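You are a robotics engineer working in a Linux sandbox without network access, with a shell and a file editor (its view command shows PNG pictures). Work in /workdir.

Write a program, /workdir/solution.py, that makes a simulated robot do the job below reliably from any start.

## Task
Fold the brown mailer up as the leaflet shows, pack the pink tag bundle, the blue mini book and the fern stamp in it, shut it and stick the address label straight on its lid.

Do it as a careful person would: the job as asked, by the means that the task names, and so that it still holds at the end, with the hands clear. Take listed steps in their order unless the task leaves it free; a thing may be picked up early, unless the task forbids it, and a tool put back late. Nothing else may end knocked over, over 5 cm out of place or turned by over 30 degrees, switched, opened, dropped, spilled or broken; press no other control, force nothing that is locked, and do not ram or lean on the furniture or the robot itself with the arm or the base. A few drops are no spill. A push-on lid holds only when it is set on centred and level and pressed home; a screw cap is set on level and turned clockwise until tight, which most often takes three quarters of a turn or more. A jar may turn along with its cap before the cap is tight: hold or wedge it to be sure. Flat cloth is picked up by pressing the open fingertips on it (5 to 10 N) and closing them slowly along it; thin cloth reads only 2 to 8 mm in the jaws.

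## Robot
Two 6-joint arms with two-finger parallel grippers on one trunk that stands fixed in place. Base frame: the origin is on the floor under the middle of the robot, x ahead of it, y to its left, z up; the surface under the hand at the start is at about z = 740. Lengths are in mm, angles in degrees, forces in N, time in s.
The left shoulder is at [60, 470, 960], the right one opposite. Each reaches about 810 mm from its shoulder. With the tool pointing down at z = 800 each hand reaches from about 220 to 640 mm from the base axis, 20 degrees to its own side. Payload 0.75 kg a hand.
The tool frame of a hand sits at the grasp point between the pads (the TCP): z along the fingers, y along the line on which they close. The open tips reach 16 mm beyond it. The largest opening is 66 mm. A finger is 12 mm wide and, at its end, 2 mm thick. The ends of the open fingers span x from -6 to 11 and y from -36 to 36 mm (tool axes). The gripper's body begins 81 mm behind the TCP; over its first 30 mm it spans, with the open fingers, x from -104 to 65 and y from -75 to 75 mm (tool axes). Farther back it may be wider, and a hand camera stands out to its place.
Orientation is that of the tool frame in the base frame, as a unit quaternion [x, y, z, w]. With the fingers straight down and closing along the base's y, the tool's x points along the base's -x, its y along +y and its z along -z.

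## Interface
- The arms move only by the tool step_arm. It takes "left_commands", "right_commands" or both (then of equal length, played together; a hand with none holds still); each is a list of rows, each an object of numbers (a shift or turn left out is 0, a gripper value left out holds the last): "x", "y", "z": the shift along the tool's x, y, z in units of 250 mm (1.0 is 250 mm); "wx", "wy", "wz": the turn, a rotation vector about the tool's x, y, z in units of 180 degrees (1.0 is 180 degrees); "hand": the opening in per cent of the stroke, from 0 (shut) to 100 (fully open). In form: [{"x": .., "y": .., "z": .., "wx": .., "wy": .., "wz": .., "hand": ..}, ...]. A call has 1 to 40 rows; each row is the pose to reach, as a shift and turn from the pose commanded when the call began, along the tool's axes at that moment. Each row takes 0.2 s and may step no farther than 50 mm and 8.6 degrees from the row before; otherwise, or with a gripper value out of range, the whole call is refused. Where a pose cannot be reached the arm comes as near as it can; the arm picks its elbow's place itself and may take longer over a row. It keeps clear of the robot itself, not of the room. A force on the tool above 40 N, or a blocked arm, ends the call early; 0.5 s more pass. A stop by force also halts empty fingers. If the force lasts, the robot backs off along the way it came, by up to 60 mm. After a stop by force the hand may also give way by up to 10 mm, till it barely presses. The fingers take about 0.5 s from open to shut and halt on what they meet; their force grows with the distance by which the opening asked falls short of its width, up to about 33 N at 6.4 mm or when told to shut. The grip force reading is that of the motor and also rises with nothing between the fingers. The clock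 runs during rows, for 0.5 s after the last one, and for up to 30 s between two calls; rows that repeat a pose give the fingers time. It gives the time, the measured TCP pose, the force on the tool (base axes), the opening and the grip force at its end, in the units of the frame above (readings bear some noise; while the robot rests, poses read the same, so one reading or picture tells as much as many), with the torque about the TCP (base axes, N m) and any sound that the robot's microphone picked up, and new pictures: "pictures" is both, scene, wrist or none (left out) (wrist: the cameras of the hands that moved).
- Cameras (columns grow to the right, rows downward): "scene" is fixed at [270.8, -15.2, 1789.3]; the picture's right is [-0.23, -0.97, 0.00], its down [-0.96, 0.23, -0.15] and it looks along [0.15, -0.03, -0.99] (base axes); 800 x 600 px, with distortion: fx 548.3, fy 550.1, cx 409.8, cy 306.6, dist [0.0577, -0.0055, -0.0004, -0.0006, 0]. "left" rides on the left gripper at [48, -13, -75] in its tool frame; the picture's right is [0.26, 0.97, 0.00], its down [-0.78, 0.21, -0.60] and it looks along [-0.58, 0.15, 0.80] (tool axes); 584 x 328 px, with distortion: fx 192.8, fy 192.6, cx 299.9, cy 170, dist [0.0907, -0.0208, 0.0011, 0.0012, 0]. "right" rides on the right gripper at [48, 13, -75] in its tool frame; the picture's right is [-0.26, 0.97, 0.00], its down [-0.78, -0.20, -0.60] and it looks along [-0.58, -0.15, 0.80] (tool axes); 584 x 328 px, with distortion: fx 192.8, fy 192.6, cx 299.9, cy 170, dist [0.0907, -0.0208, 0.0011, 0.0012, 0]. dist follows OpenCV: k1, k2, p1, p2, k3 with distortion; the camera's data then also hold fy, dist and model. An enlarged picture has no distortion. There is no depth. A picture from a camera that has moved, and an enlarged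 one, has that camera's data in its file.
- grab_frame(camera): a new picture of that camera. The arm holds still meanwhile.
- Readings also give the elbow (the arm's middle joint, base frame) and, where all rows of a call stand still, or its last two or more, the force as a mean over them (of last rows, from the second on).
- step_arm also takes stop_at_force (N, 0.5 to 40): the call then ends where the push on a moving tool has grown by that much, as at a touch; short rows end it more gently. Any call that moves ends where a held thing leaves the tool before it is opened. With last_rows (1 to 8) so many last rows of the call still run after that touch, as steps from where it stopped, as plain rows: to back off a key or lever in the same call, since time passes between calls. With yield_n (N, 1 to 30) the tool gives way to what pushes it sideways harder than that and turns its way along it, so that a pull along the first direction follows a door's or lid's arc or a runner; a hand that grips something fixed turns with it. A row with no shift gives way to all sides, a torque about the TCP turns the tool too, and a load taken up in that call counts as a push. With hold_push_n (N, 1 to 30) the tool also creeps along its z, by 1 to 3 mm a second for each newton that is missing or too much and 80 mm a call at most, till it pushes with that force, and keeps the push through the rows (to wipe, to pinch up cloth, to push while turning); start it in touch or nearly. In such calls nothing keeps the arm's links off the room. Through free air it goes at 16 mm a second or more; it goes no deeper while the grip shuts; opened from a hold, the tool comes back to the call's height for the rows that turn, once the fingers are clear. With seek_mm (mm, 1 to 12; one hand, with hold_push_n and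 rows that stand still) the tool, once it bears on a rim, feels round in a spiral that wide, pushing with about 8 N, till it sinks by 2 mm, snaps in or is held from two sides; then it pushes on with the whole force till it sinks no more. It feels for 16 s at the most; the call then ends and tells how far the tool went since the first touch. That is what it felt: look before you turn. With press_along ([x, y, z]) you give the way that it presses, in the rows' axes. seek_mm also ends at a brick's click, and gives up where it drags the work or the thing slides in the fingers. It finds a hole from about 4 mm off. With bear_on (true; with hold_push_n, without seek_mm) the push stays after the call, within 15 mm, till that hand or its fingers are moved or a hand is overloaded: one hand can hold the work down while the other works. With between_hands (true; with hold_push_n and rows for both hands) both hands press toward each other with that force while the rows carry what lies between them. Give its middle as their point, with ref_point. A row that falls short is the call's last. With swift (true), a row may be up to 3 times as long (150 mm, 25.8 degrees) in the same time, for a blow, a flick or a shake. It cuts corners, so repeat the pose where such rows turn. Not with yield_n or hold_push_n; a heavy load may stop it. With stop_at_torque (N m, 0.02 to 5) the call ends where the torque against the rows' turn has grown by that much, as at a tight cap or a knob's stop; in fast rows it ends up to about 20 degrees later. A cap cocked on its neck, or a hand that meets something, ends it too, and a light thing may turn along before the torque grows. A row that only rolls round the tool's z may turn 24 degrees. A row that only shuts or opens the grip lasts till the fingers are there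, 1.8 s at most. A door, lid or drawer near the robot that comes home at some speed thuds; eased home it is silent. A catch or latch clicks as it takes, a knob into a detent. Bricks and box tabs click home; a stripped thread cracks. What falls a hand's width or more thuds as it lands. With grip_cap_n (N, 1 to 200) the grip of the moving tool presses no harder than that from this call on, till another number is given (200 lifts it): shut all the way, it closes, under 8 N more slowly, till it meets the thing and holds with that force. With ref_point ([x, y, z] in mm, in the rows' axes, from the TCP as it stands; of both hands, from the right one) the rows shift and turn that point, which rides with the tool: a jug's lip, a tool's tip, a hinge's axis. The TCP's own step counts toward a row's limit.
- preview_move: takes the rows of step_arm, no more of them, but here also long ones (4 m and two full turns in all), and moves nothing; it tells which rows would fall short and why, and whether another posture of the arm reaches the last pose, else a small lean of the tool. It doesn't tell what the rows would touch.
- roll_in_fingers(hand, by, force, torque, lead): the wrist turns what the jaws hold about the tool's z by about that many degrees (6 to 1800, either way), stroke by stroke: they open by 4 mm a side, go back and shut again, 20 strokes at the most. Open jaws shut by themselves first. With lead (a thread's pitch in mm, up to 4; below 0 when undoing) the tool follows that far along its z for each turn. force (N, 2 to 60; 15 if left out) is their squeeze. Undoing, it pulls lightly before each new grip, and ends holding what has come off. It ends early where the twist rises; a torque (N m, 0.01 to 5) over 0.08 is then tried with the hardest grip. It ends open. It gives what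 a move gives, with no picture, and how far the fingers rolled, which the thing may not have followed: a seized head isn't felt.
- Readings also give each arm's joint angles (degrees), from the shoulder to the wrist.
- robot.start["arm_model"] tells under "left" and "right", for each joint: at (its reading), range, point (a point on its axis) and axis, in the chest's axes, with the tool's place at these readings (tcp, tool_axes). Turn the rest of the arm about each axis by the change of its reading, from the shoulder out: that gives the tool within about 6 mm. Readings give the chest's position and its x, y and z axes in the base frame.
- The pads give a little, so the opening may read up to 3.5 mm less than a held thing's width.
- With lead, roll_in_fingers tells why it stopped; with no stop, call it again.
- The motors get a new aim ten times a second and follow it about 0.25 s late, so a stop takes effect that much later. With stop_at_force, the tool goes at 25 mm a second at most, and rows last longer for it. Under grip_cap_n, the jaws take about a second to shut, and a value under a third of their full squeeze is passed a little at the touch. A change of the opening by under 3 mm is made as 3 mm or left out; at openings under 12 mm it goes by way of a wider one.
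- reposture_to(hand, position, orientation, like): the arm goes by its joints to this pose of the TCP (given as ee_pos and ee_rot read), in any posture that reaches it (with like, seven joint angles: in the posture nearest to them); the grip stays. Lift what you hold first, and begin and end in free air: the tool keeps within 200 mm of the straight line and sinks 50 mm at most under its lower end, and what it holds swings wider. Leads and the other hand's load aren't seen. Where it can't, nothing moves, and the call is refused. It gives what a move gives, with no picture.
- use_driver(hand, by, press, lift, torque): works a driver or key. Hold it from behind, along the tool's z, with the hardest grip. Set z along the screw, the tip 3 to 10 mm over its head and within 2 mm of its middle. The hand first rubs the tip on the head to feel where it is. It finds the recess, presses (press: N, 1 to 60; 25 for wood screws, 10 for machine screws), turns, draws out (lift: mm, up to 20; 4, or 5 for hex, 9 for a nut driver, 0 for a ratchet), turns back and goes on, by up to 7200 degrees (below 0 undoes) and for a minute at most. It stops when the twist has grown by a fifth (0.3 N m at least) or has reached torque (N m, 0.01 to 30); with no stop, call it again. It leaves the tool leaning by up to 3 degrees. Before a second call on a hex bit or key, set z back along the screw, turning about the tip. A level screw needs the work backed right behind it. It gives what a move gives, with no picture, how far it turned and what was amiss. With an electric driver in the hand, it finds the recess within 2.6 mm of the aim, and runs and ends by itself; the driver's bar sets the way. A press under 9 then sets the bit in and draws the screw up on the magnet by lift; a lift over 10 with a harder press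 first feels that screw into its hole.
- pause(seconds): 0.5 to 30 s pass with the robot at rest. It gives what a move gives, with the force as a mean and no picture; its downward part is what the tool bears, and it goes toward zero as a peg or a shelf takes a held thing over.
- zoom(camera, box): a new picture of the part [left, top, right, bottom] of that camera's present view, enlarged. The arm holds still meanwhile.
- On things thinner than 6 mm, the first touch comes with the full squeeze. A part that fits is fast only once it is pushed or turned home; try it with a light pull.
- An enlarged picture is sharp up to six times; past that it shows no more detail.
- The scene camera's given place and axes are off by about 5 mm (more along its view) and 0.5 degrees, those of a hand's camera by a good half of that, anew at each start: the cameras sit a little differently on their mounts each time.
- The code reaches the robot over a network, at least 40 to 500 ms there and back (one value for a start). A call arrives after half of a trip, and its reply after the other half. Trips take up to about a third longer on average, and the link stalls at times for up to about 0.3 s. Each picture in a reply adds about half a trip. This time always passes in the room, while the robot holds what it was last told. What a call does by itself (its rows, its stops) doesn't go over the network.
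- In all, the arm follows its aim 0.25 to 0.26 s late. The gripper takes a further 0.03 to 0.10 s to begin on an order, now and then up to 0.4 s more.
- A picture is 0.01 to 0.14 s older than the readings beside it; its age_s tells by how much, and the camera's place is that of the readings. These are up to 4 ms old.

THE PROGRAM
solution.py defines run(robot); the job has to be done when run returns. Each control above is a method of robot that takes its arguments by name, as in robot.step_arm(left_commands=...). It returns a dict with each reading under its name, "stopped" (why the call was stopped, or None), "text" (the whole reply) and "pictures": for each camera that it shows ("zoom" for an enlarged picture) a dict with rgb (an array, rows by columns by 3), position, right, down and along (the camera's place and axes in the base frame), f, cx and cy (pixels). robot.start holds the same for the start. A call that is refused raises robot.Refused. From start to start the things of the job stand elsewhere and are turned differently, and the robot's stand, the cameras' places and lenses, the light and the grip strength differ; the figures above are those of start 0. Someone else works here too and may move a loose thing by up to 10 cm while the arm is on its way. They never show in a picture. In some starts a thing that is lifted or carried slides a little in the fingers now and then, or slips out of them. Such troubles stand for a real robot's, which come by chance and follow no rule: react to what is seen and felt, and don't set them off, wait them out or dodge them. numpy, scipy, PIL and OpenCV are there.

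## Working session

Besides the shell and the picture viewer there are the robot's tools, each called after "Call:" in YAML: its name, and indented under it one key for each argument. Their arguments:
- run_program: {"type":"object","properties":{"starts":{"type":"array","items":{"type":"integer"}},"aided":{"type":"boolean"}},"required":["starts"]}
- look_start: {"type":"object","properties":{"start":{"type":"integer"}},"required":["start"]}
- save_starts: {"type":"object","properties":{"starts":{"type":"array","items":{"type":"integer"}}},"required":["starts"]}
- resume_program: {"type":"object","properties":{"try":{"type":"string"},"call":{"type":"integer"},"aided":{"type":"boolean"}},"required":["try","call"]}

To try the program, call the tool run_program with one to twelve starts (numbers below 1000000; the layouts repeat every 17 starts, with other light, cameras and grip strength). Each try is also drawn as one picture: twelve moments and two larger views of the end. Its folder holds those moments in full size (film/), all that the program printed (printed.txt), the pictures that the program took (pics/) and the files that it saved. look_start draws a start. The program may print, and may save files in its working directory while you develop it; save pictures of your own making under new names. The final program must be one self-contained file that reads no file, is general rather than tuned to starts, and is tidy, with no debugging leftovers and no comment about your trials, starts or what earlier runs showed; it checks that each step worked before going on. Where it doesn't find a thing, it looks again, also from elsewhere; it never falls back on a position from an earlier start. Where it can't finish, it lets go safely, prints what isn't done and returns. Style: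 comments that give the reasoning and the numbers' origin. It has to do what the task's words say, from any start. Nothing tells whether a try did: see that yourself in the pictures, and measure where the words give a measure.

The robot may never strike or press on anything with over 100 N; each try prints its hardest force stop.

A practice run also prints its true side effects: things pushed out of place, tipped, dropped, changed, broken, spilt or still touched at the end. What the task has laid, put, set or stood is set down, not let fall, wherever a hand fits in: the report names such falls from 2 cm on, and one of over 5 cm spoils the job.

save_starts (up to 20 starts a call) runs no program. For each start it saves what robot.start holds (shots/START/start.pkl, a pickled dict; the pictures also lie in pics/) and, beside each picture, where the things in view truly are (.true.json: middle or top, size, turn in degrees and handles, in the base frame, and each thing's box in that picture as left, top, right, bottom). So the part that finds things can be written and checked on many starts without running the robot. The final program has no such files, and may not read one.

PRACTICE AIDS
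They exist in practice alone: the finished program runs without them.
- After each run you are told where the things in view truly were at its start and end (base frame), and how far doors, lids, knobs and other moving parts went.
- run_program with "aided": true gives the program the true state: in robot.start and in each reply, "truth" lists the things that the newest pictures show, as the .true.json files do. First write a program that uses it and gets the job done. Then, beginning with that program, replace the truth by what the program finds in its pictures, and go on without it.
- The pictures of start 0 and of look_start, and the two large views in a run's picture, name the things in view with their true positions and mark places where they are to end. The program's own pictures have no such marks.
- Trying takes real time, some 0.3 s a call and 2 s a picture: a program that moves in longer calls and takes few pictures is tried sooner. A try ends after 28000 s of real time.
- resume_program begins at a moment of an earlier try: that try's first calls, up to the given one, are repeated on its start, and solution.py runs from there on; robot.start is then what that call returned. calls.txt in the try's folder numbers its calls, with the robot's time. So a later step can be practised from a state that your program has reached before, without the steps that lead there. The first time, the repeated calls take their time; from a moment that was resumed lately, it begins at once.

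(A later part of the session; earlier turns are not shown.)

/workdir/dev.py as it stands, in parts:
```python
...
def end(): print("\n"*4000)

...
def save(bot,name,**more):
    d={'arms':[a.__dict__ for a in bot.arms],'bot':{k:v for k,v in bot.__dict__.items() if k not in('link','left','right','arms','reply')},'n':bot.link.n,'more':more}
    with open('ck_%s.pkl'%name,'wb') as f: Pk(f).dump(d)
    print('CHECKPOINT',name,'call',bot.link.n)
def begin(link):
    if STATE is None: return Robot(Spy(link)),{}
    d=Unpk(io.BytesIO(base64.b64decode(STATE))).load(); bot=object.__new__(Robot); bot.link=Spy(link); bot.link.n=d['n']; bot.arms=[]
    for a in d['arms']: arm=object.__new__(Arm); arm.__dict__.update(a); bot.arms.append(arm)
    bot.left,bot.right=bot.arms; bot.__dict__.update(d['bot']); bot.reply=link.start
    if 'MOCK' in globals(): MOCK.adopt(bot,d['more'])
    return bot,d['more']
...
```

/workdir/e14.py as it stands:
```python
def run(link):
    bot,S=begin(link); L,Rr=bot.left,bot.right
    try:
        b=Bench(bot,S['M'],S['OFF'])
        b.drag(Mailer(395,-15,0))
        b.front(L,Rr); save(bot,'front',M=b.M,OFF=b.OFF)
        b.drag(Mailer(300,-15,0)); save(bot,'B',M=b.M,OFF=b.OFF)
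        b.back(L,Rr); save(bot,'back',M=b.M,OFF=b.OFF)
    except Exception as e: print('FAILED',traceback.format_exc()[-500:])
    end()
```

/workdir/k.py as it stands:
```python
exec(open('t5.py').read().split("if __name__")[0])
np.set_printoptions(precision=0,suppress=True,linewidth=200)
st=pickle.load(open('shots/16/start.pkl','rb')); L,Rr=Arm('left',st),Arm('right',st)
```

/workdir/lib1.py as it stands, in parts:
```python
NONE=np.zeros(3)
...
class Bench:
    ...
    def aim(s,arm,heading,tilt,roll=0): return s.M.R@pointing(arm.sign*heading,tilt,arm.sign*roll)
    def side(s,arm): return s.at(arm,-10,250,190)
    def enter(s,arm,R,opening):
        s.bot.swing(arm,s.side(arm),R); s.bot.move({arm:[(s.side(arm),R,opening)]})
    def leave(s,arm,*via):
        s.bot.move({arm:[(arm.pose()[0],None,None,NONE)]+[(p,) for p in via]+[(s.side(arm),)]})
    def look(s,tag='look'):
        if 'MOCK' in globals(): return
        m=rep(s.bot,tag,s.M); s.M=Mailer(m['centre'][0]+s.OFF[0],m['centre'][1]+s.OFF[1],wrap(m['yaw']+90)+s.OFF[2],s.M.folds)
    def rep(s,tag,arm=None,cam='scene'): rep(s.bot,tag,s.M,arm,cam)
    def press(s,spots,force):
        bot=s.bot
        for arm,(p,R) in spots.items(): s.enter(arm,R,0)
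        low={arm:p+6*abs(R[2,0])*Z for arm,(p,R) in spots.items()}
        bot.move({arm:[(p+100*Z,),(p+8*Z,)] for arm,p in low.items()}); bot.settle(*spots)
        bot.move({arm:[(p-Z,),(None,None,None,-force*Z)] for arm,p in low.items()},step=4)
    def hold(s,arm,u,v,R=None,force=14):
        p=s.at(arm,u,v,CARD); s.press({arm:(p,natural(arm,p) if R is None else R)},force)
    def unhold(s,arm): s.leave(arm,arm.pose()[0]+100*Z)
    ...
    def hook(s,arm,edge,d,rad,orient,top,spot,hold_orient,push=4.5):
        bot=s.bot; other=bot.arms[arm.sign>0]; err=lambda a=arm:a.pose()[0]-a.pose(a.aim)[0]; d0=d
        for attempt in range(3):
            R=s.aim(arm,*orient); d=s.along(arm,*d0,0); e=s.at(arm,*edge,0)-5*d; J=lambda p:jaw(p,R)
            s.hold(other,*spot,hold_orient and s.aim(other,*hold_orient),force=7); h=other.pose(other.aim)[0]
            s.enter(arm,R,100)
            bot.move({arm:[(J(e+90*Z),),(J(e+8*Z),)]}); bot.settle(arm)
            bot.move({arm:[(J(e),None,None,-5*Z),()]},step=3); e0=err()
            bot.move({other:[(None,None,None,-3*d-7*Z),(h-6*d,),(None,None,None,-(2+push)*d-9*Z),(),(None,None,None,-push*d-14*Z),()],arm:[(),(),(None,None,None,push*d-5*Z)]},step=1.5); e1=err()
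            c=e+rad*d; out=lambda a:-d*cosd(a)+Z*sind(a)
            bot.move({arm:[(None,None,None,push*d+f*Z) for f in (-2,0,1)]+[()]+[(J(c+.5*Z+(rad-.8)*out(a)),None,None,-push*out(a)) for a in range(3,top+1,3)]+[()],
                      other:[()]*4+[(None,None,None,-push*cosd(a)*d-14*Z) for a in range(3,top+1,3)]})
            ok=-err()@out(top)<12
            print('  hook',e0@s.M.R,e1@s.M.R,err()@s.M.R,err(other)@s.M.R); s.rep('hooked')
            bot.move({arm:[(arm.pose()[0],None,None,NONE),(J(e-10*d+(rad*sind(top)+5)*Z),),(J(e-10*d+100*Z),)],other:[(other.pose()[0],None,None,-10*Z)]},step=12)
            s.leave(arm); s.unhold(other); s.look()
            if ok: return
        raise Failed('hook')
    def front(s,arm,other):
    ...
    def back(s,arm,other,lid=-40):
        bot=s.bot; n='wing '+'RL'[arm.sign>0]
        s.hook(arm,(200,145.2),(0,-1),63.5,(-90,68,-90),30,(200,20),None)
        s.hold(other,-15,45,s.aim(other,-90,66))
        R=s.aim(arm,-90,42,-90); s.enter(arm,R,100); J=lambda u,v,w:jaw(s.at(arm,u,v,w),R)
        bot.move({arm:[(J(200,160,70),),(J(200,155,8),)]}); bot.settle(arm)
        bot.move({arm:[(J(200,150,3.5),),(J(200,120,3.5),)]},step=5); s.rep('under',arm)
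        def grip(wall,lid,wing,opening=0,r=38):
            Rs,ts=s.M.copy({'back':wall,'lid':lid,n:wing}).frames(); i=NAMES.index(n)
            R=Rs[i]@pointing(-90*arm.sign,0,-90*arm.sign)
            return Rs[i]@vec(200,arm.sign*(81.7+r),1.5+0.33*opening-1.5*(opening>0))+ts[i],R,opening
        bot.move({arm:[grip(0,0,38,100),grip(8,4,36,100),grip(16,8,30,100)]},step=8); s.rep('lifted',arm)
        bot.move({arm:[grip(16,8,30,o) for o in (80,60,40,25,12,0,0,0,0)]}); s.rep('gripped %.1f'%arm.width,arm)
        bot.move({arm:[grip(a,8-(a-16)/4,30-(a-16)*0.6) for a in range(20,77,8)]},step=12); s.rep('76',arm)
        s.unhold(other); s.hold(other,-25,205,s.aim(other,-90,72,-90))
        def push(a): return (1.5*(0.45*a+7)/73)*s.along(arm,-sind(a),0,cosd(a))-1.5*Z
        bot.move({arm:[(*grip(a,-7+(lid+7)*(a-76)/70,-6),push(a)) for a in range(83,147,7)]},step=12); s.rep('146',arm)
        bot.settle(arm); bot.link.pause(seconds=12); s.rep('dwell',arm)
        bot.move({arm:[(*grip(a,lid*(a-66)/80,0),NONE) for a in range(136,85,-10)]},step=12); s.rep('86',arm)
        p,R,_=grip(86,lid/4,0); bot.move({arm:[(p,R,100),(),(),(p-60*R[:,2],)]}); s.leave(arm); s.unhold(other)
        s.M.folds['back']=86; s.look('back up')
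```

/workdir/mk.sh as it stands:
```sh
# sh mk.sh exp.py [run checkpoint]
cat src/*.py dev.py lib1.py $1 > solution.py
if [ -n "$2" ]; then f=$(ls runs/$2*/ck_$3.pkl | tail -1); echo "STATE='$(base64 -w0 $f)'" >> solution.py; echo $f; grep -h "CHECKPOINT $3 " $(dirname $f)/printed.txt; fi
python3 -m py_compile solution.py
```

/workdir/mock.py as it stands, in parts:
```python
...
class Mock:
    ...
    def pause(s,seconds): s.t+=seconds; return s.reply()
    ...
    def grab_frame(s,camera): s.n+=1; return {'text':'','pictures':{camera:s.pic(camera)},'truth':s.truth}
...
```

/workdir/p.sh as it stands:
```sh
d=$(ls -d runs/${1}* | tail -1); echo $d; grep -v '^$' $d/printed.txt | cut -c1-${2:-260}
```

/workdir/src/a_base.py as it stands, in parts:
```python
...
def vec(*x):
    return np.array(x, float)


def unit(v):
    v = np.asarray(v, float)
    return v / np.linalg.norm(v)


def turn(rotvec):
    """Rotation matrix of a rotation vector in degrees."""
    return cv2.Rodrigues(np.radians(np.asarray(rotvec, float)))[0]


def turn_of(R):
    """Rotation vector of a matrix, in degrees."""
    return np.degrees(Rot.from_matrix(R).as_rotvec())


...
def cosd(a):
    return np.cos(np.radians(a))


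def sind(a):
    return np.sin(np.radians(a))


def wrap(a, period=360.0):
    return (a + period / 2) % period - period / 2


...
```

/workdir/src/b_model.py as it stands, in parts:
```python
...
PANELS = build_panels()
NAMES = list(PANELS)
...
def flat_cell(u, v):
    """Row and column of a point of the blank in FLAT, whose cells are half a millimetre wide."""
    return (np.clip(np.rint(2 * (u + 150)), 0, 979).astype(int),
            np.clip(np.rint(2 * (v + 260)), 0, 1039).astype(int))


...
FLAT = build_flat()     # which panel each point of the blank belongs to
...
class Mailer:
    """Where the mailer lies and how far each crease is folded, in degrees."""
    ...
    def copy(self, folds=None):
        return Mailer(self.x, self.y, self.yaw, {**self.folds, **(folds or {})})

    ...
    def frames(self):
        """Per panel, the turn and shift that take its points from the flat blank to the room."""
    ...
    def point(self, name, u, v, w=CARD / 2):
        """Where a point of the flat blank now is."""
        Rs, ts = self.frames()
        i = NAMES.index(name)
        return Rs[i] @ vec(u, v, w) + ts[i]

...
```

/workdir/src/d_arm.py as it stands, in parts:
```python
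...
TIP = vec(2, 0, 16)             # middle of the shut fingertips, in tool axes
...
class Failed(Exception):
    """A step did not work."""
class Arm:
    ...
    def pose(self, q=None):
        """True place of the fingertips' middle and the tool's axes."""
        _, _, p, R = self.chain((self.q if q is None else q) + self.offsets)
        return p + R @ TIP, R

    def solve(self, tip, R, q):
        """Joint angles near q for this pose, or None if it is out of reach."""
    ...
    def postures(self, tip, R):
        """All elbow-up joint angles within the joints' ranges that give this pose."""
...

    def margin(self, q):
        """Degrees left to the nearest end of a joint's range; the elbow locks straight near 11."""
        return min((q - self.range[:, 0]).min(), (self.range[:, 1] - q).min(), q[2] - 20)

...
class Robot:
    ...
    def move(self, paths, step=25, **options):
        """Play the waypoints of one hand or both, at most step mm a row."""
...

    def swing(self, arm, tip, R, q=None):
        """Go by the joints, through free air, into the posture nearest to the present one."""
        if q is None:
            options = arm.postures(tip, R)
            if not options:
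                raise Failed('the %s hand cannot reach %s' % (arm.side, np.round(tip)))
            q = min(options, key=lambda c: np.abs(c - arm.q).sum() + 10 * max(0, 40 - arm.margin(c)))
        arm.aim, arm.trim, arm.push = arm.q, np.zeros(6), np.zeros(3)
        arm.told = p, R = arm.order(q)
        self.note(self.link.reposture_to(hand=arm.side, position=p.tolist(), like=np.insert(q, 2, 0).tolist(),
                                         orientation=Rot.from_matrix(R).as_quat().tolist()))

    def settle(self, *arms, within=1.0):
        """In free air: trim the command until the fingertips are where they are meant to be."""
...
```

```bash
cd /workdir; python3 - <<'E'
s=open('src/d_arm.py').read()
s=s.replace('''    def margin(self, q):''','''    def room(self, q, poses):
        """The least margin on the way from q through these poses; below zero if one is out of reach."""
        least = self.margin(q)
        for tip, R, *_ in poses:
            start, now = self.pose(q)
            for part in (0.25, 0.5, 0.75, 1):
                q = self.solve(start + (tip - start) * part, turn(turn_of(R @ now.T) * part) @ now, q)
                if q is None:
                    return -99
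                least = min(least, self.margin(q))
        return least

    def margin(self, q):''')
s=s.replace('''    def swing(self, arm, tip, R, q=None):
        """Go by the joints, through free air, into the posture nearest to the present one."""
        if q is None:
            options = arm.postures(tip, R)
            if not options:
                raise Failed('the %s hand cannot reach %s' % (arm.side, np.round(tip)))
            q = min(options, key=lambda c: np.abs(c - arm.q).sum() + 10 * max(0, 40 - arm.margin(c)))
''','''    def swing(self, arm, tip, R, later=()):
        """Go by the joints, through free air, into a posture that leaves room for the later poses."""
        options = arm.postures(tip, R)
        if not options:
            raise Failed('the %s hand cannot reach %s' % (arm.side, np.round(tip)))
        q = max(options, key=lambda c: min(arm.room(c, later), 15) - abs(c[3]) / 100 + (c[4] > 0))
''')
open('src/d_arm.py','w').write(s)
s=open('lib1.py').read()
s=s.replace("""    def enter(s,arm,R,opening):
        s.bot.swing(arm,s.side(arm),R);""","""    def enter(s,arm,R,opening,later=()):
        s.bot.swing(arm,s.side(arm),R,later);""")
s=s.replace("for arm,(p,R) in spots.items(): s.enter(arm,R,0)","for arm,(p,R) in spots.items(): s.enter(arm,R,0,[(p,R)])")
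s=s.replace("s.enter(arm,R,100)\n            bot.move({arm:[(J(e+90*Z),)","s.enter(arm,R,100,[(J(e),R)])\n            bot.move({arm:[(J(e+90*Z),)")
a=s.index("        def grip(wall"); b=s.index("        bot.move({arm:[grip(0,0,38")
g=s[a:b]; s=s[:a]+s[b:]
s=s.replace("        R=s.aim(arm,-90,42,-90); s.enter(arm,R,100);",g+"        R=s.aim(arm,-90,42,-90); s.enter(arm,R,100,[grip(0,0,40),grip(70,0,0),grip(146,lid,0)]);")
open('lib1.py','w').write(s)
E
sh mk.sh e14.py 019 A; python3 mock.py 16 | grep -v '@332' | cut -c1-200 | tail -20
```

```text
runs/019_start16/ck_A.pkl
CHECKPOINT A call 75
  drag err [ 0.1 -0.1  0. ] [0.1 0.1 0. ]
  hook [-0.  0. -0.] [-0.  0. -0.] [-0.1  0.2 -0.1] [-0. -0. -0.]
CHECKPOINT front call 111
MOCK call 118 left singular [44. 37. 98. -5. 14. 10.]
MOCK call 118 right singular [ 40.  35. 102.  -6.  14.  11.]
  drag err [ 0. -0. -0.] [ 0.  0. -0.]
CHECKPOINT B call 119
  hook [-0.1  0.1 -0.1] [-0.1  0.1 -0.1] [-0.1  0.1 -0.1] [-0.1 -0.1 -0.1]
CHECKPOINT back call 162
start 16 t 216 calls 87
```

Call:
resume_program:
  try: "019_start16"
  call: 75
  aided: true

```text
start 16: the program ran to its end; ended at 396 s after 163 calls; force stops 0; side effects: none; picture: runs/021_start16/film.png
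truly, at the start (base frame, mm): brown mailer middle [332.0, -29.0, 741.0], turned -87.0 degrees; pink tag bundle middle [447.0, 401.0, 748.0], turned -108.0 degrees; brown mailer inside top [336.0, -29.0, 743.0], turned -87.0 degrees; blue mini book middle [540.0, 340.0, 748.0], turned 75.0 degrees; fern stamp middle [297.0, 290.0, 748.0], turned -36.0 degrees; address label middle [380.0, -379.0, 815.0], turned -65.0 degrees; brown mailer back wall middle [430.0, -23.0, 741.0], turned to -0.0 degrees (shut 90.0, open 0.0); brown mailer front wall middle [234.0, -35.0, 741.0], turned to 0.0 degrees (shut 90.0, open 0.0); brown mailer right outer wall middle [339.0, -159.0, 741.0], turned to 0.0 degrees (shut 90.0, open 0.0); brown mailer right back ear middle [435.0, -141.0, 741.0], turned to 0.0 degrees (shut 90.0, open 0.0); brown mailer right front ear middle [242.0, -152.0, 741.0], turned to -0.0 degrees (shut 90.0, open 0.0); brown mailer left outer wall middle [324.0, 101.0, 741.0], turned to 0.0 degrees (shut 90.0, open 0.0); brown mailer right wall top middle [342.0, -199.0, 741.0], turned to 0.0 degrees (shut 90.0, open 0.0); brown mailer left back ear middle [421.0, 94.0, 741.0], turned to 0.0 degrees (shut 90.0, open 0.0); brown mailer left front ear middle [228.0, 83.0, 741.0], turned to -0.0 degrees (shut 90.0, open 0.0); brown mailer lid middle [526.0, -18.0, 741.0], turned to -0.0 degrees (shut 90.0, open 0.0)
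truly, at the end (base frame, mm): brown mailer middle [300.0, -20.0, 741.0], turned -96.0 degrees; pink tag bundle middle [447.0, 401.0, 748.0], turned -108.0 degrees; brown mailer inside top [304.0, -20.0, 743.0], turned -96.0 degrees; blue mini book middle [540.0, 340.0, 748.0], turned 75.0 degrees; fern stamp middle [297.0, 290.0, 748.0], turned -36.0 degrees; address label middle [380.0, -379.0, 815.0], turned -65.0 degrees; brown mailer right lid wing middle [389.0, -139.0, 868.0], turned to 0.0 degrees (shut 90.0, open 0.0); brown mailer left inner wall middle [322.0, 188.0, 742.0], turned to -0.0 degrees (shut 90.0, open 0.0); brown mailer left wall top middle [318.0, 149.0, 742.0], turned to 0.0 degrees (shut 90.0, open 0.0); brown mailer left lid wing middle [410.0, 78.0, 869.0], turned to 6.5 degrees (shut 90.0, open 0.0); brown mailer left front ear middle [244.0, 105.0, 776.0], turned to -1.1 degrees (shut 90.0, open 0.0); brown mailer right inner wall middle [277.0, -228.0, 742.0], turned to 0.3 degrees (shut 90.0, open 0.0); brown mailer right wall top middle [281.0, -189.0, 742.0], turned to -0.3 degrees (shut 90.0, open 0.0); brown mailer right back ear middle [356.0, -144.0, 776.0], turned to -0.9 degrees (shut 90.0, open 0.0); brown mailer left outer wall middle [314.0, 109.0, 742.0], turned to 0.0 degrees (shut 90.0, open 0.0); brown mailer right front ear middle [219.0, -129.0, 776.0], turned to -1.1 degrees (shut 90.0, open 0.0)
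truly, parts that move: brown mailer back wall turns from 90 (shut) to 0 (open) degrees: -0 at the start, -0 to 70.7 on the way, 58.9 at the end; brown mailer front wall turns from 90 (shut) to 0 (open) degrees: 0 at the start, 0 to 137.3 on the way, 79.5 at the end; brown mailer right outer wall turns from 90 (shut) to 0 (open) degrees: 0 at the start, -5.1 to 0.3 on the way, 0 at the end; brown mailer right back ear turns from 90 (shut) to 0 (open) degrees: 0 at the start, -9.2 to 0 on the way, -0.9 at the end; brown mailer right front ear turns from 90 (shut) to 0 (open) degrees: -0 at the start, -4.9 to -0 on the way, -1.1 at the end; brown mailer left outer wall turns from 90 (shut) to 0 (open) degrees: 0 at the start, 0 to 0.6 on the way, 0 at the end; brown mailer right wall top turns from 90 (shut) to 0 (open) degrees: 0 at the start, -0.4 to 2.2 on the way, -0.3 at the end; brown mailer left back ear turns from 90 (shut) to 0 (open) degrees: 0 at the start, -9.2 to 0 on the way, -0.9 at the end
```

```bash
cd /workdir; sh p.sh 021
```

```text
runs/021_start16
  drag err [-1.9 -3.3  0. ] [0.9 2.3 0. ]
  drag err [-3.3 -2.5  0. ] [-1.3  2.1  0. ]
  drag err [-3.8 -3.   0. ] [-2.8  1.7  0. ]
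  drag err [-0.7 -3.   0. ] [-1.5  1.4  0. ]
91 look   @393,-22,742 y-1 t0
  hook [-1.8  2.2 -0.2] [-1.   2.1  0.5] [16.6  9.3 -2.8] [-7.6  0.9  0.3]
108 hooked  front=2 @391,-21,741 y-3 t0
112 look   @390,-21,741 y-3 t0
  hook [-2.2  2.4  0.8] [-1.9  3.1  0.6] [ 2.1  6.1 -5.1] [-8.7 -1.9 -0.1]
129 hooked  front=44 @389,-22,741 y-5 t0
133 look   @389,-23,742 y-6 t0
142 84  tip [-37.  42.  58.] err [-4.1 -3.4 -0.4] F [-9.  6.  1.] front=79 @391,-22,741 y-7 t0
144 144  tip [13. 43. 45.] err [-0.6 -2.3  3.5] F [-8.  5.  5.] front=135 @393,-22,741 y-8 t0
149 dwell  tip [13. 45. 42.] err [-0.9 -0.1  0.2] F [-0. -3.  2.] front=136 frontearL=-4 frontearR=-4 @393,-22,741 y-8 t0
153 front up   @393,-22,742 y-8 t0
CHECKPOINT front call 153
  drag err [ 1.8 -0.9 -0. ] [ 2.  -1.2 -0. ]
165 look   @314,-13,742 y-4 t0
  drag err [ 1.   0.7 -0. ] [1.7 0.9 0. ]
177 look   @304,-18,741 y-2 t0
CHECKPOINT B call 177
  hook [-0.7  0.3 -1.7] [-0.5 -0.8 -0.4] [-0.1 -0.   1.1] [-1.7  4.1 -0.3]
194 hooked  wingL=31 @302,-13,742 y-1 t0
198 look   @303,-13,742 y-1 t0
213 under  tip [201. 101.  28.] err [ 0.8  2.9 -0.4] F [-7.  5.  2.] front=80 wingL=17 @303,-12,741 y-1 t0
215 lifted  tip [171. 102.  87.] err [-2.  3. -4.] F [ 7. -3. -5.] back=15 front=80 lid=8 wingL=30 @303,-12,741 y-1 t0
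217 gripped 1.8  tip [183. 119.  63.] err [-0.7  4.2 -2.3] F [-5.  2.  3.] back=14 front=80 lid=9 wingL=31 @304,-12,741 y-2 t0
219 76  tip [112. 126. 127.] err [ 6.1  6.9 -4.7] F [-2.  1.  0.] back=71 front=80 @304,-12,742 y-2 t0
227 146  tip [-12. 127. 115.] err [0.8 7.3 8.7] F [-2. 16. 13.] wingL=-4 @287,-14,741 y-3 t0
232 dwell  tip [ -8. 122. 105.] err [ 4.9  2.2 -0.9] F [-4. 27. 12.] backearL=-9 backearR=-9 @296,-19,741 y-5 t0
234 86  tip [ 85. 112. 133.] err [ 2.6 -7.9 -4.9] F [-4.  8.  7.] lid=-11 wingL=6 @299,-20,741 y-6 t0
238 back up  wingL=6 @300,-20,741 y-6 t0
CHECKPOINT back call 238
```

View /workdir/runs/021_start16/film.png

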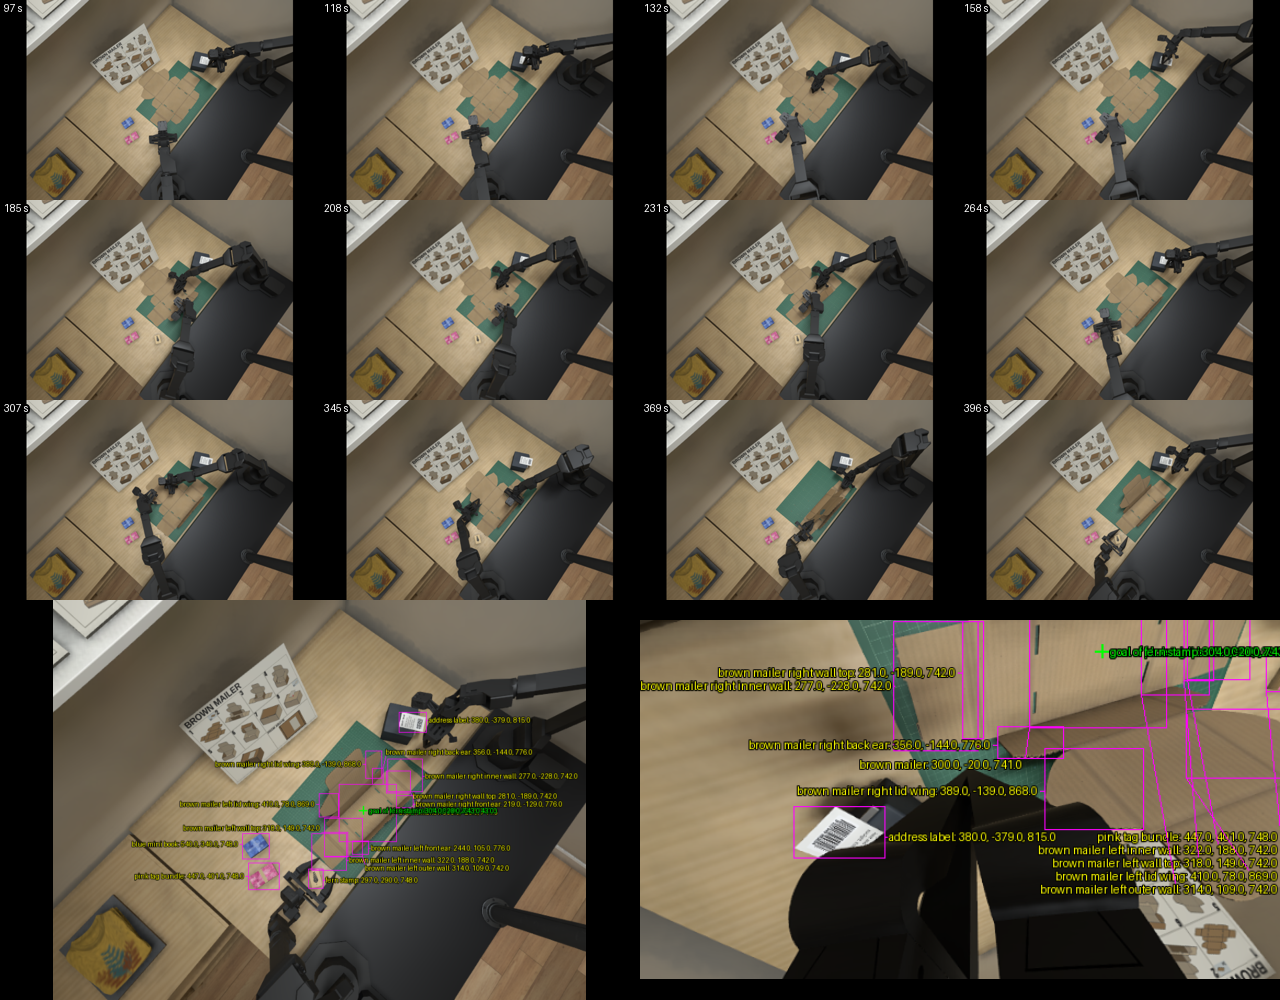

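```bash
cd /workdir
cat >> dev.py <<'E'
def part_name(t):
    w=t['name'].split()[2:]; s={'left':' L','right':' R'}.get(w[0],''); w=' '.join(w[1:] if s else w)
    return {'front wall':'front','back wall':'back','tuck flap':'flap','lid wing':'wing','outer wall':'outer','wall top':'top','inner wall':'inner'}.get(w,w)+s
def centre_of(n):
    o=np.array(PANELS[n][3],float); return (o.min(0)+o.max(0))/2
def all_truth(bot,cams=('scene','left','right'),guess=None):
    T={}
    for c in cams: T.update({t['name']:t for t in bot.link.grab_frame(camera=c).get('truth',[])})
    m=T.get('brown mailer')
    if m is None or 'MOCK' in globals(): return None,T,set()
    parts={part_name(t):t for t in T.values() if 'now' in t}
    M=Mailer(m['centre'][0],m['centre'][1],wrap(m['yaw']+90),{**(guess or {}),**{n:t['now'] for n,t in parts.items()}})
    free=set()
    for n in parts:
        p=PANELS[n][0]
        while p!='bottom': free.add(p); p=PANELS[p][0]
    free=sorted(free-set(parts))
    if free:
        from scipy.optimize import least_squares
        f=lambda x:np.concatenate([M.copy(dict(zip(free,x))).point(n,*centre_of(n))-vec(*t['centre']) for n,t in parts.items()])
        M.folds.update(zip(free,least_squares(f,[M.folds[n] for n in free]).x))
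    return M,T,set(parts)|set(free)
def state(bot,tag,guess=None,cams=('scene','left','right')):
    M,T,known=all_truth(bot,cams,guess)
    if M: print(bot.link.n,tag,' '.join('%s=%.0f'%(n.replace(' ',''),M.folds[n]) for n in NAMES if n in known and abs(M.folds[n])>1.5),'@%.0f,%.0f y%.0f'%(M.x,M.y,M.yaw),'?',[n for n in NAMES[1:] if n not in known and M.folds[n]])
    return M
E
python3 - <<'E'
s=open('lib1.py').read()
a=s.index("    def look(s"); b=s.index("    def rep(s")
s=s[:a]+'''    def look(s,tag='look'):
        T=state(s.bot,tag,s.M.folds)
        if T: s.M=Mailer(T.x+s.OFF[0],T.y+s.OFF[1],T.yaw+s.OFF[2],T.folds)
'''+s[b:]
s=s.replace("for f in (-2,0,1)]+[()]+[(J(c","for f in (-3,-2,-2,-2,-1,-1,0,1)]+[(J(c").replace("other:[()]*4+","other:[()]*8+")
s+='''    def ear(s,arm,other,wall,top=146,dwell=12):
        bot=s.bot; n=wall+' ear '+'RL'[arm.sign>0]; e=1 if wall=='back' else -1; a0=s.M.folds[n]
        def P(a,off=5): return s.M.copy({n:a,wall:min(90,s.M.folds[wall]+4)}).point(n,e*88,arm.sign*(89.7+42),-off)
        def R(a):
            if wall=='front': return s.aim(arm,-90+min(a,120)*0.75,72,0)
            return s.aim(arm,-130+a*0.6,45,0)
        def F(a): return 0.57*(0.45*a+7)/42*unit(P(a+1)-P(a))
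        s.enter(arm,R(a0),0,[(P(a),R(a)) for a in (a0,top)])
        p=P(a0,20); bot.move({arm:[(p-90*R(a0)[:,2],),(p,)]})
        bot.move({arm:[(P(a),R(a),None,F(a)) for a in np.linspace(a0,top,14)]},step=10); bot.settle(arm); s.rep(n,arm,arm.side)
        bot.link.pause(seconds=dwell)
        bot.move({arm:[(P(a),R(a),None,NONE) for a in np.linspace(top,55,6)]},step=12)
        s.leave(arm,P(55)-90*R(55)[:,2]); s.M.folds[n]=88; s.look(n)
'''
open('lib1.py','w').write(s)
E
cat > e15.py <<'E'
def run(link):
    bot,S=begin(link); L,Rr=bot.left,bot.right
    try:
        b=Bench(bot,S['M'],S['OFF']); b.M.folds.update(back=76,lid=-6,front=80); b.look()
        for arm,other in ((L,Rr),(Rr,L)):
            b.hold(other,-5,40,b.aim(other,-90,66))
            for wall in ('front','back'): b.ear(arm,other,wall)
            b.unhold(other)
        b.look(); save(bot,'ears',M=b.M,OFF=b.OFF)
    except Exception as e: print('FAILED',traceback.format_exc()[-500:])
    end()
E
sh mk.sh e15.py 021 back; python3 mock.py 16 | grep -v '@332' | cut -c1-200 | tail -20
```

```text
runs/021_start16/ck_back.pkl
CHECKPOINT back call 238
MOCK call 249 hands near 27.0
MOCK call 260 hands near 30.0
MOCK call 275 right platform [ 184. -177.  836.]
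MOCK call 276 hands near 24.0
MOCK call 287 hands near 28.0
CHECKPOINT ears call 298
start 16 t 151 calls 60
```

```bash
cd /workdir; sed -i 's/b.hold(other,-5,40,b.aim(other,-90,66))/b.hold(other,-15,195,b.aim(other,-90,72,-90))/' e15.py; sed -i 's/-90+min(a,120)\*0.75,72,0/-90+min(a,120)*0.75,80,0/' lib1.py; sh mk.sh e15.py 021 back; python3 mock.py 16 | grep -v '@332' | cut -c1-200 | tail -20
```

```text
runs/021_start16/ck_back.pkl
CHECKPOINT back call 238
MOCK call 275 right platform [ 183. -173.  839.]
CHECKPOINT ears call 298
start 16 t 147 calls 60
```

Call:
resume_program:
  try: "021_start16"
  call: 238
  aided: true

```text
start 16: the program ran to its end; ended at 564 s after 73 calls; force stops 0; side effects: none; picture: runs/022_start16/film.png
truly, at the start (base frame, mm): brown mailer middle [332.0, -29.0, 741.0], turned -87.0 degrees; pink tag bundle middle [447.0, 401.0, 748.0], turned -108.0 degrees; brown mailer inside top [336.0, -29.0, 743.0], turned -87.0 degrees; blue mini book middle [540.0, 340.0, 748.0], turned 75.0 degrees; fern stamp middle [297.0, 290.0, 748.0], turned -36.0 degrees; address label middle [380.0, -379.0, 815.0], turned -65.0 degrees; brown mailer back wall middle [430.0, -23.0, 741.0], turned to -0.0 degrees (shut 90.0, open 0.0); brown mailer front wall middle [234.0, -35.0, 741.0], turned to 0.0 degrees (shut 90.0, open 0.0); brown mailer right outer wall middle [339.0, -159.0, 741.0], turned to 0.0 degrees (shut 90.0, open 0.0); brown mailer right back ear middle [435.0, -141.0, 741.0], turned to 0.0 degrees (shut 90.0, open 0.0); brown mailer right front ear middle [242.0, -152.0, 741.0], turned to -0.0 degrees (shut 90.0, open 0.0); brown mailer left outer wall middle [324.0, 101.0, 741.0], turned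 to 0.0 degrees (shut 90.0, open 0.0); brown mailer right wall top middle [342.0, -199.0, 741.0], turned to 0.0 degrees (shut 90.0, open 0.0); brown mailer left back ear middle [421.0, 94.0, 741.0], turned to 0.0 degrees (shut 90.0, open 0.0); brown mailer left front ear middle [228.0, 83.0, 741.0], turned to -0.0 degrees (shut 90.0, open 0.0); brown mailer lid middle [526.0, -18.0, 741.0], turned to -0.0 degrees (shut 90.0, open 0.0)
truly, at the end (base frame, mm): brown mailer middle [331.0, -27.0, 741.0], turned -95.0 degrees; pink tag bundle middle [447.0, 401.0, 748.0], turned -108.0 degrees; brown mailer inside top [335.0, -27.0, 743.0], turned -95.0 degrees; blue mini book middle [540.0, 340.0, 748.0], turned 75.0 degrees; fern stamp middle [297.0, 290.0, 748.0], turned -36.0 degrees; address label middle [380.0, -379.0, 815.0], turned -65.0 degrees; brown mailer right inner wall middle [313.0, -235.0, 743.0], turned to 0.6 degrees (shut 90.0, open 0.0); brown mailer left inner wall middle [350.0, 181.0, 742.0], turned to 0.1 degrees (shut 90.0, open 0.0); label feeder middle [414.0, -363.0, 777.0], turned -65.0 degrees; brown mailer right wall top middle [317.0, -196.0, 742.0], turned to 1.0 degrees (shut 90.0, open 0.0); brown mailer left lid wing middle [469.0, 70.0, 856.0], turned to 6.6 degrees (shut 90.0, open 0.0); brown mailer right lid wing middle [453.0, -148.0, 854.0], turned to 0.0 degrees (shut 90.0, open 0.0); brown mailer left wall top middle [346.0, 142.0, 742.0], turned to -0.1 degrees (shut 90.0, open 0.0); brown mailer right front ear middle [254.0, -138.0, 776.0], turned to 1.0 degrees (shut 90.0, open 0.0); brown mailer left front ear middle [275.0, 96.0, 776.0], turned to 0.5 degrees (shut 90.0, open 0.0); brown mailer right back ear middle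 [375.0, -125.0, 785.0], turned to 82.8 degrees (shut 90.0, open 0.0)
truly, parts that move: brown mailer back wall turns from 90 (shut) to 0 (open) degrees: -0 at the start, -0 to 76.9 on the way, 63.9 at the end; brown mailer front wall turns from 90 (shut) to 0 (open) degrees: 0 at the start, 0 to 137.3 on the way, 80.3 at the end; brown mailer right outer wall turns from 90 (shut) to 0 (open) degrees: 0 at the start, -5.1 to 0.3 on the way, -0 at the end; brown mailer right back ear turns from 90 (shut) to 0 (open) degrees: 0 at the start, -9.2 to 139.2 on the way, 82.8 at the end; brown mailer right front ear turns from 90 (shut) to 0 (open) degrees: -0 at the start, -4.9 to 4.6 on the way, 1 at the end; brown mailer left outer wall turns from 90 (shut) to 0 (open) degrees: 0 at the start, -0.1 to 0.6 on the way, -0 at the end; brown mailer right wall top turns from 90 (shut) to 0 (open) degrees: 0 at the start, -0.4 to 2.2 on the way, 1 at the end; brown mailer left back ear turns from 90 (shut) to 0 (open) degrees: 0 at the start, -9.2 to 135.5 on the way, 80.4 at the end
```

```bash
cd /workdir; sh p.sh 022; python3 - <<'E'
import glob
from util import *
fs=sorted(glob.glob('runs/022*/pics/*.png')); print([f.split('/')[-1][:-4] for f in fs])
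E
```

```text
runs/022_start16
241 look front=79 back=77 lid=-10 wingL=6 @300,-20 y-6 ? []
254 front ear L  tip [-36.  58.  33.] err [ 0.5 -0.9  1. ] F [-2. -4. -3.] back=77 front=116 @312,-23,742 y-9 t0
260 front ear L front=80 back=77 lid=-13 outerL=-4 topL=13 @312,-23 y-10 ? ['front ear L', 'wing L']
268 back ear L  tip [39. 60. 32.] err [ 1.2  1.3 -0.8] F [ 4. -5. -4.] back=67 backearL=135 front=80 @312,-23,742 y-10 t0
274 back ear L front=80 back=65 lid=-8 wingL=6 outerL=-5 topL=15 @313,-23 y-10 ? ['front ear L', 'back ear L']
NOTE 285 right hand out of reach, approached as far as the arm can: row 10 (row 10: the arm would meet the robot's body; short by 13.0 mm and 0.0 degrees)
290 front ear R  tip [-36. -61.  29.] err [-0.6 -2.  -1.4] F [-2.  3. -2.] back=67 backearL=80 front=119 @325,-25,742 y-6 t0
296 front ear R front=80 back=67 lid=-13 backearL=80 wingL=6 @331,-26 y-5 ? ['back ear R']
301 back ear R  tip [ 43. -58.  35.] err [ 0.3  0.2 -0.7] F [-3. -6.  4.] back=64 backearR=139 @331,-26,742 y-5 t0
307 back ear R front=80 back=64 lid=-13 backearL=80 wingL=7 outerR=-5 topR=14 @331,-26 y-5 ? ['front ear R', 'back ear R']
311 look front=81 back=63 lid=-11 wingL=7 backearR=83 @331,-27 y-5 ? ['back ear L']
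CHECKPOINT ears call 311
['281_scene', '282_scene', '283_left', '284_right', '298_left', '302_scene', '303_left', '304_right', '312_left', '317_scene', '318_left', '319_right', '336_right', '340_scene', '341_left', '342_right', '347_right', '352_scene', '353_left', '354_right', '356_scene', '357_left', '358_right']
```

```bash
cd /workdir
cat >> k.py <<'E'
def hand_cloud(w):
    P={}
    g=lambda *r:np.stack(np.meshgrid(*[np.linspace(a,b,max(2,int((b-a)/9)+1)) for a,b in r]),-1).reshape(-1,3)
    P['rail']=g((-22,22),(-75,75),(-111,-81)); P['knob']=np.vstack([g((-104,-50),(-25,25),(-111,-81)),g((-50,0),(-12,12),(-111,-81))])
    P['cam']=g((22,65),(-35,35),(-111,-70)); P['base']=g((-35,35),(-38,38),(-230,-111))
    F=[]
    for sg in(1,-1):
        for d in range(24,98,6):
            e=min(d,62); F+=[(x,sg*(w/2+y),16-d) for x in np.linspace(-4-.21*e,8+.4*e,4) for y in(.087*d,min(23,2+.47*e))]
    P['finger']=np.array(F); return P
EDT={}
for i,n in enumerate(NAMES): EDT[n]=cv2.distanceTransform((FLAT!=i).astype(np.uint8),cv2.DIST_L2,5)/2
def clear(tip,R,opening,M,skip=(),lim=10):
    out={}; Rs,ts=M.frames()
    for part,P in hand_cloud(opening*.66).items():
        W=tip+(P-TIP)@R.T
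        for i,n in enumerate(NAMES):
            if part=='finger' and n in skip: continue
            l=(W-ts[i])@Rs[i]; d=np.hypot(EDT[n][flat_cell(l[:,0],l[:,1])],np.maximum(0,abs(l[:,2]-1.5)-1.5)).min()
            if d<lim: out[part+'>'+n]=round(d)
        d=np.hypot(np.maximum(0,W[:,0]-185),np.maximum(0,W[:,2]-833)).min()
        if d<15: out[part+'>platform']=round(d)
    return out
def follow(arm,poses):
    res=[]
    for q in arm.postures(*poses[0][:2]):
        qs=[q]
        for p in poses[1:]:
            q=arm.solve(p[0],p[1],q)
            if q is None: break
            qs.append(q)
        else:
            qs=np.array(qs); res.append('margin %.0f j5 %.0f..%.0f j4 %.0f..%.0f j6 %.0f..%.0f elbow %.0f'%(min(map(arm.margin,qs)),qs[:,4].min(),qs[:,4].max(),qs[:,3].min(),qs[:,3].max(),qs[:,5].min(),qs[:,5].max(),qs[:,2].min()))
    return res
E
python3 - <<'E'
exec(open('k.py').read())
def eargrip(M,wall,s,a,t,opening=0,flip=1):
    n=wall+' ear '+'RL'[s>0]; e=1 if wall=='back' else -1; N=M.copy({n:a}); Rs,ts=N.frames(); i=NAMES.index(n)
    z=vec(-e*sind(t),-s*cosd(t),0); x=flip*vec(-e*cosd(t),s*sind(t),0)
    return Rs[i]@vec(e*(61.5+42),s*(89.7+40),1.5)+ts[i],Rs[i]@np.column_stack([x,np.cross(z,x),z]),opening,N,(n,)
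for wall,t,flip in (('back',50,1),('back',58,1),('back',65,1),('back',65,-1),('front',80,1),('front',80,-1),('front',65,1)):
    M=Mailer(290,-15,0,{'back':84,'lid':-6,'front':84,'wing L':7})
    ps=[eargrip(M,wall,1,a,t,0,flip) for a in range(25,151,5)]
    print(wall,t,flip,follow(L,ps))
    print('  open',clear(*eargrip(M,wall,1,25,t,100,flip)),clear(*eargrip(M,wall,1,88,t,60,flip)))
    for p in ps[::5]: print('   ',clear(*p),end='')
    print()
E
```

```text
back 50 1 ['margin -158 j5 4..104 j4 98..333 j6 -255..-112 elbow 35', 'margin 1 j5 -104..-4 j4 -82..153 j6 -75..68 elbow 35']
  open {'knob>wing L': 0} {}
    {'knob>wing L': 0}    {}    {}    {'cam>front': 9}    {'cam>front': 9}    {'rail>lid': 0, 'knob>lid': 0, 'knob>flap': 3, 'finger>back': 10, 'finger>lid': 9}
back 58 1 ['margin 9 j5 10..96 j4 -39..52 j6 -65..126 elbow 45', 'margin -131 j5 -96..-10 j4 -219..-128 j6 115..306 elbow 45']
  open {'knob>wing L': 0} {'knob>wing L': 8}
    {'knob>wing L': 0}    {'knob>wing L': 1}    {'knob>wing L': 5}    {'knob>lid': 7, 'knob>wing L': 10}    {'knob>lid': 0, 'knob>flap': 5, 'knob>wing L': 5}    {'rail>lid': 0, 'knob>lid': 0, 'knob>flap': 0, 'knob>wing L': 0, 'finger>back': 7, 'finger>lid': 6}
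back 65 1 ['margin 14 j5 21..88 j4 -25..29 j6 -41..125 elbow 52', 'margin -130 j5 -88..-21 j4 -205..-151 j6 139..305 elbow 52']
  open {'rail>wing L': 9, 'knob>lid': 0, 'knob>flap': 10, 'knob>wing L': 0} {'knob>lid': 0, 'knob>flap': 5, 'knob>wing L': 0}
    {'rail>wing L': 9, 'knob>lid': 0, 'knob>flap': 10, 'knob>wing L': 0, 'finger>wing L': 8}    {'knob>lid': 1, 'knob>wing L': 0}    {'knob>lid': 0, 'knob>flap': 9, 'knob>wing L': 0}    {'knob>lid': 0, 'knob>flap': 0, 'knob>wing L': 1}    {'knob>lid': 0, 'knob>flap': 1, 'knob>wing L': 0}    {'rail>lid': 0, 'knob>lid': 0, 'knob>flap': 0, 'knob>wing L': 0, 'base>lid': 6, 'finger>back': 6, 'finger>lid': 3}
back 65 -1 ['margin -130 j5 20..89 j4 -25..30 j6 137..305 elbow 51', 'margin -30 j5 -89..-20 j4 -205..-150 j6 -43..125 elbow 51']
  open {'cam>wing L': 0} {'knob>platform': 12}
    {'cam>wing L': 0, 'finger>wing L': 0}    {'cam>wing L': 0}    {'knob>platform': 12, 'cam>wing L': 10}    {'knob>platform': 12}    {'cam>lid': 2}    {'rail>lid': 0, 'cam>lid': 0, 'cam>flap': 9, 'base>lid': 8, 'finger>back': 5, 'finger>lid': 0}
front 80 1 ['margin 6 j5 34..67 j4 -4..7 j6 -169..-57 elbow 81']
  open {'finger>platform': 0} {}
    {}    {}    {}    {}    {}    {'finger>front': 1}
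front 80 -1 ['margin 30 j5 34..67 j4 -4..7 j6 11..122 elbow 80', 'margin -9 j5 -67..-34 j4 -184..-173 j6 -169..-58 elbow 80']
  open {'finger>platform': 0} {'knob>lid': 0, 'knob>wing L': 0}
    {}    {}    {'knob>wing L': 0}    {'knob>lid': 0, 'knob>wing L': 0}    {'knob>lid': 9}    {'finger>front': 1}
front 65 1 ['margin 4 j5 27..90 j4 -2..39 j6 -171..-95 elbow 61', 'margin -7 j5 -90..-27 j4 -182..-141 j6 9..85 elbow 61']
  open {'finger>platform': 3} {'cam>lid': 7, 'cam>wing L': 3}
    {}    {}    {'cam>wing L': 3}    {'cam>lid': 8, 'cam>wing L': 2}    {}    {'finger>front': 6}
```

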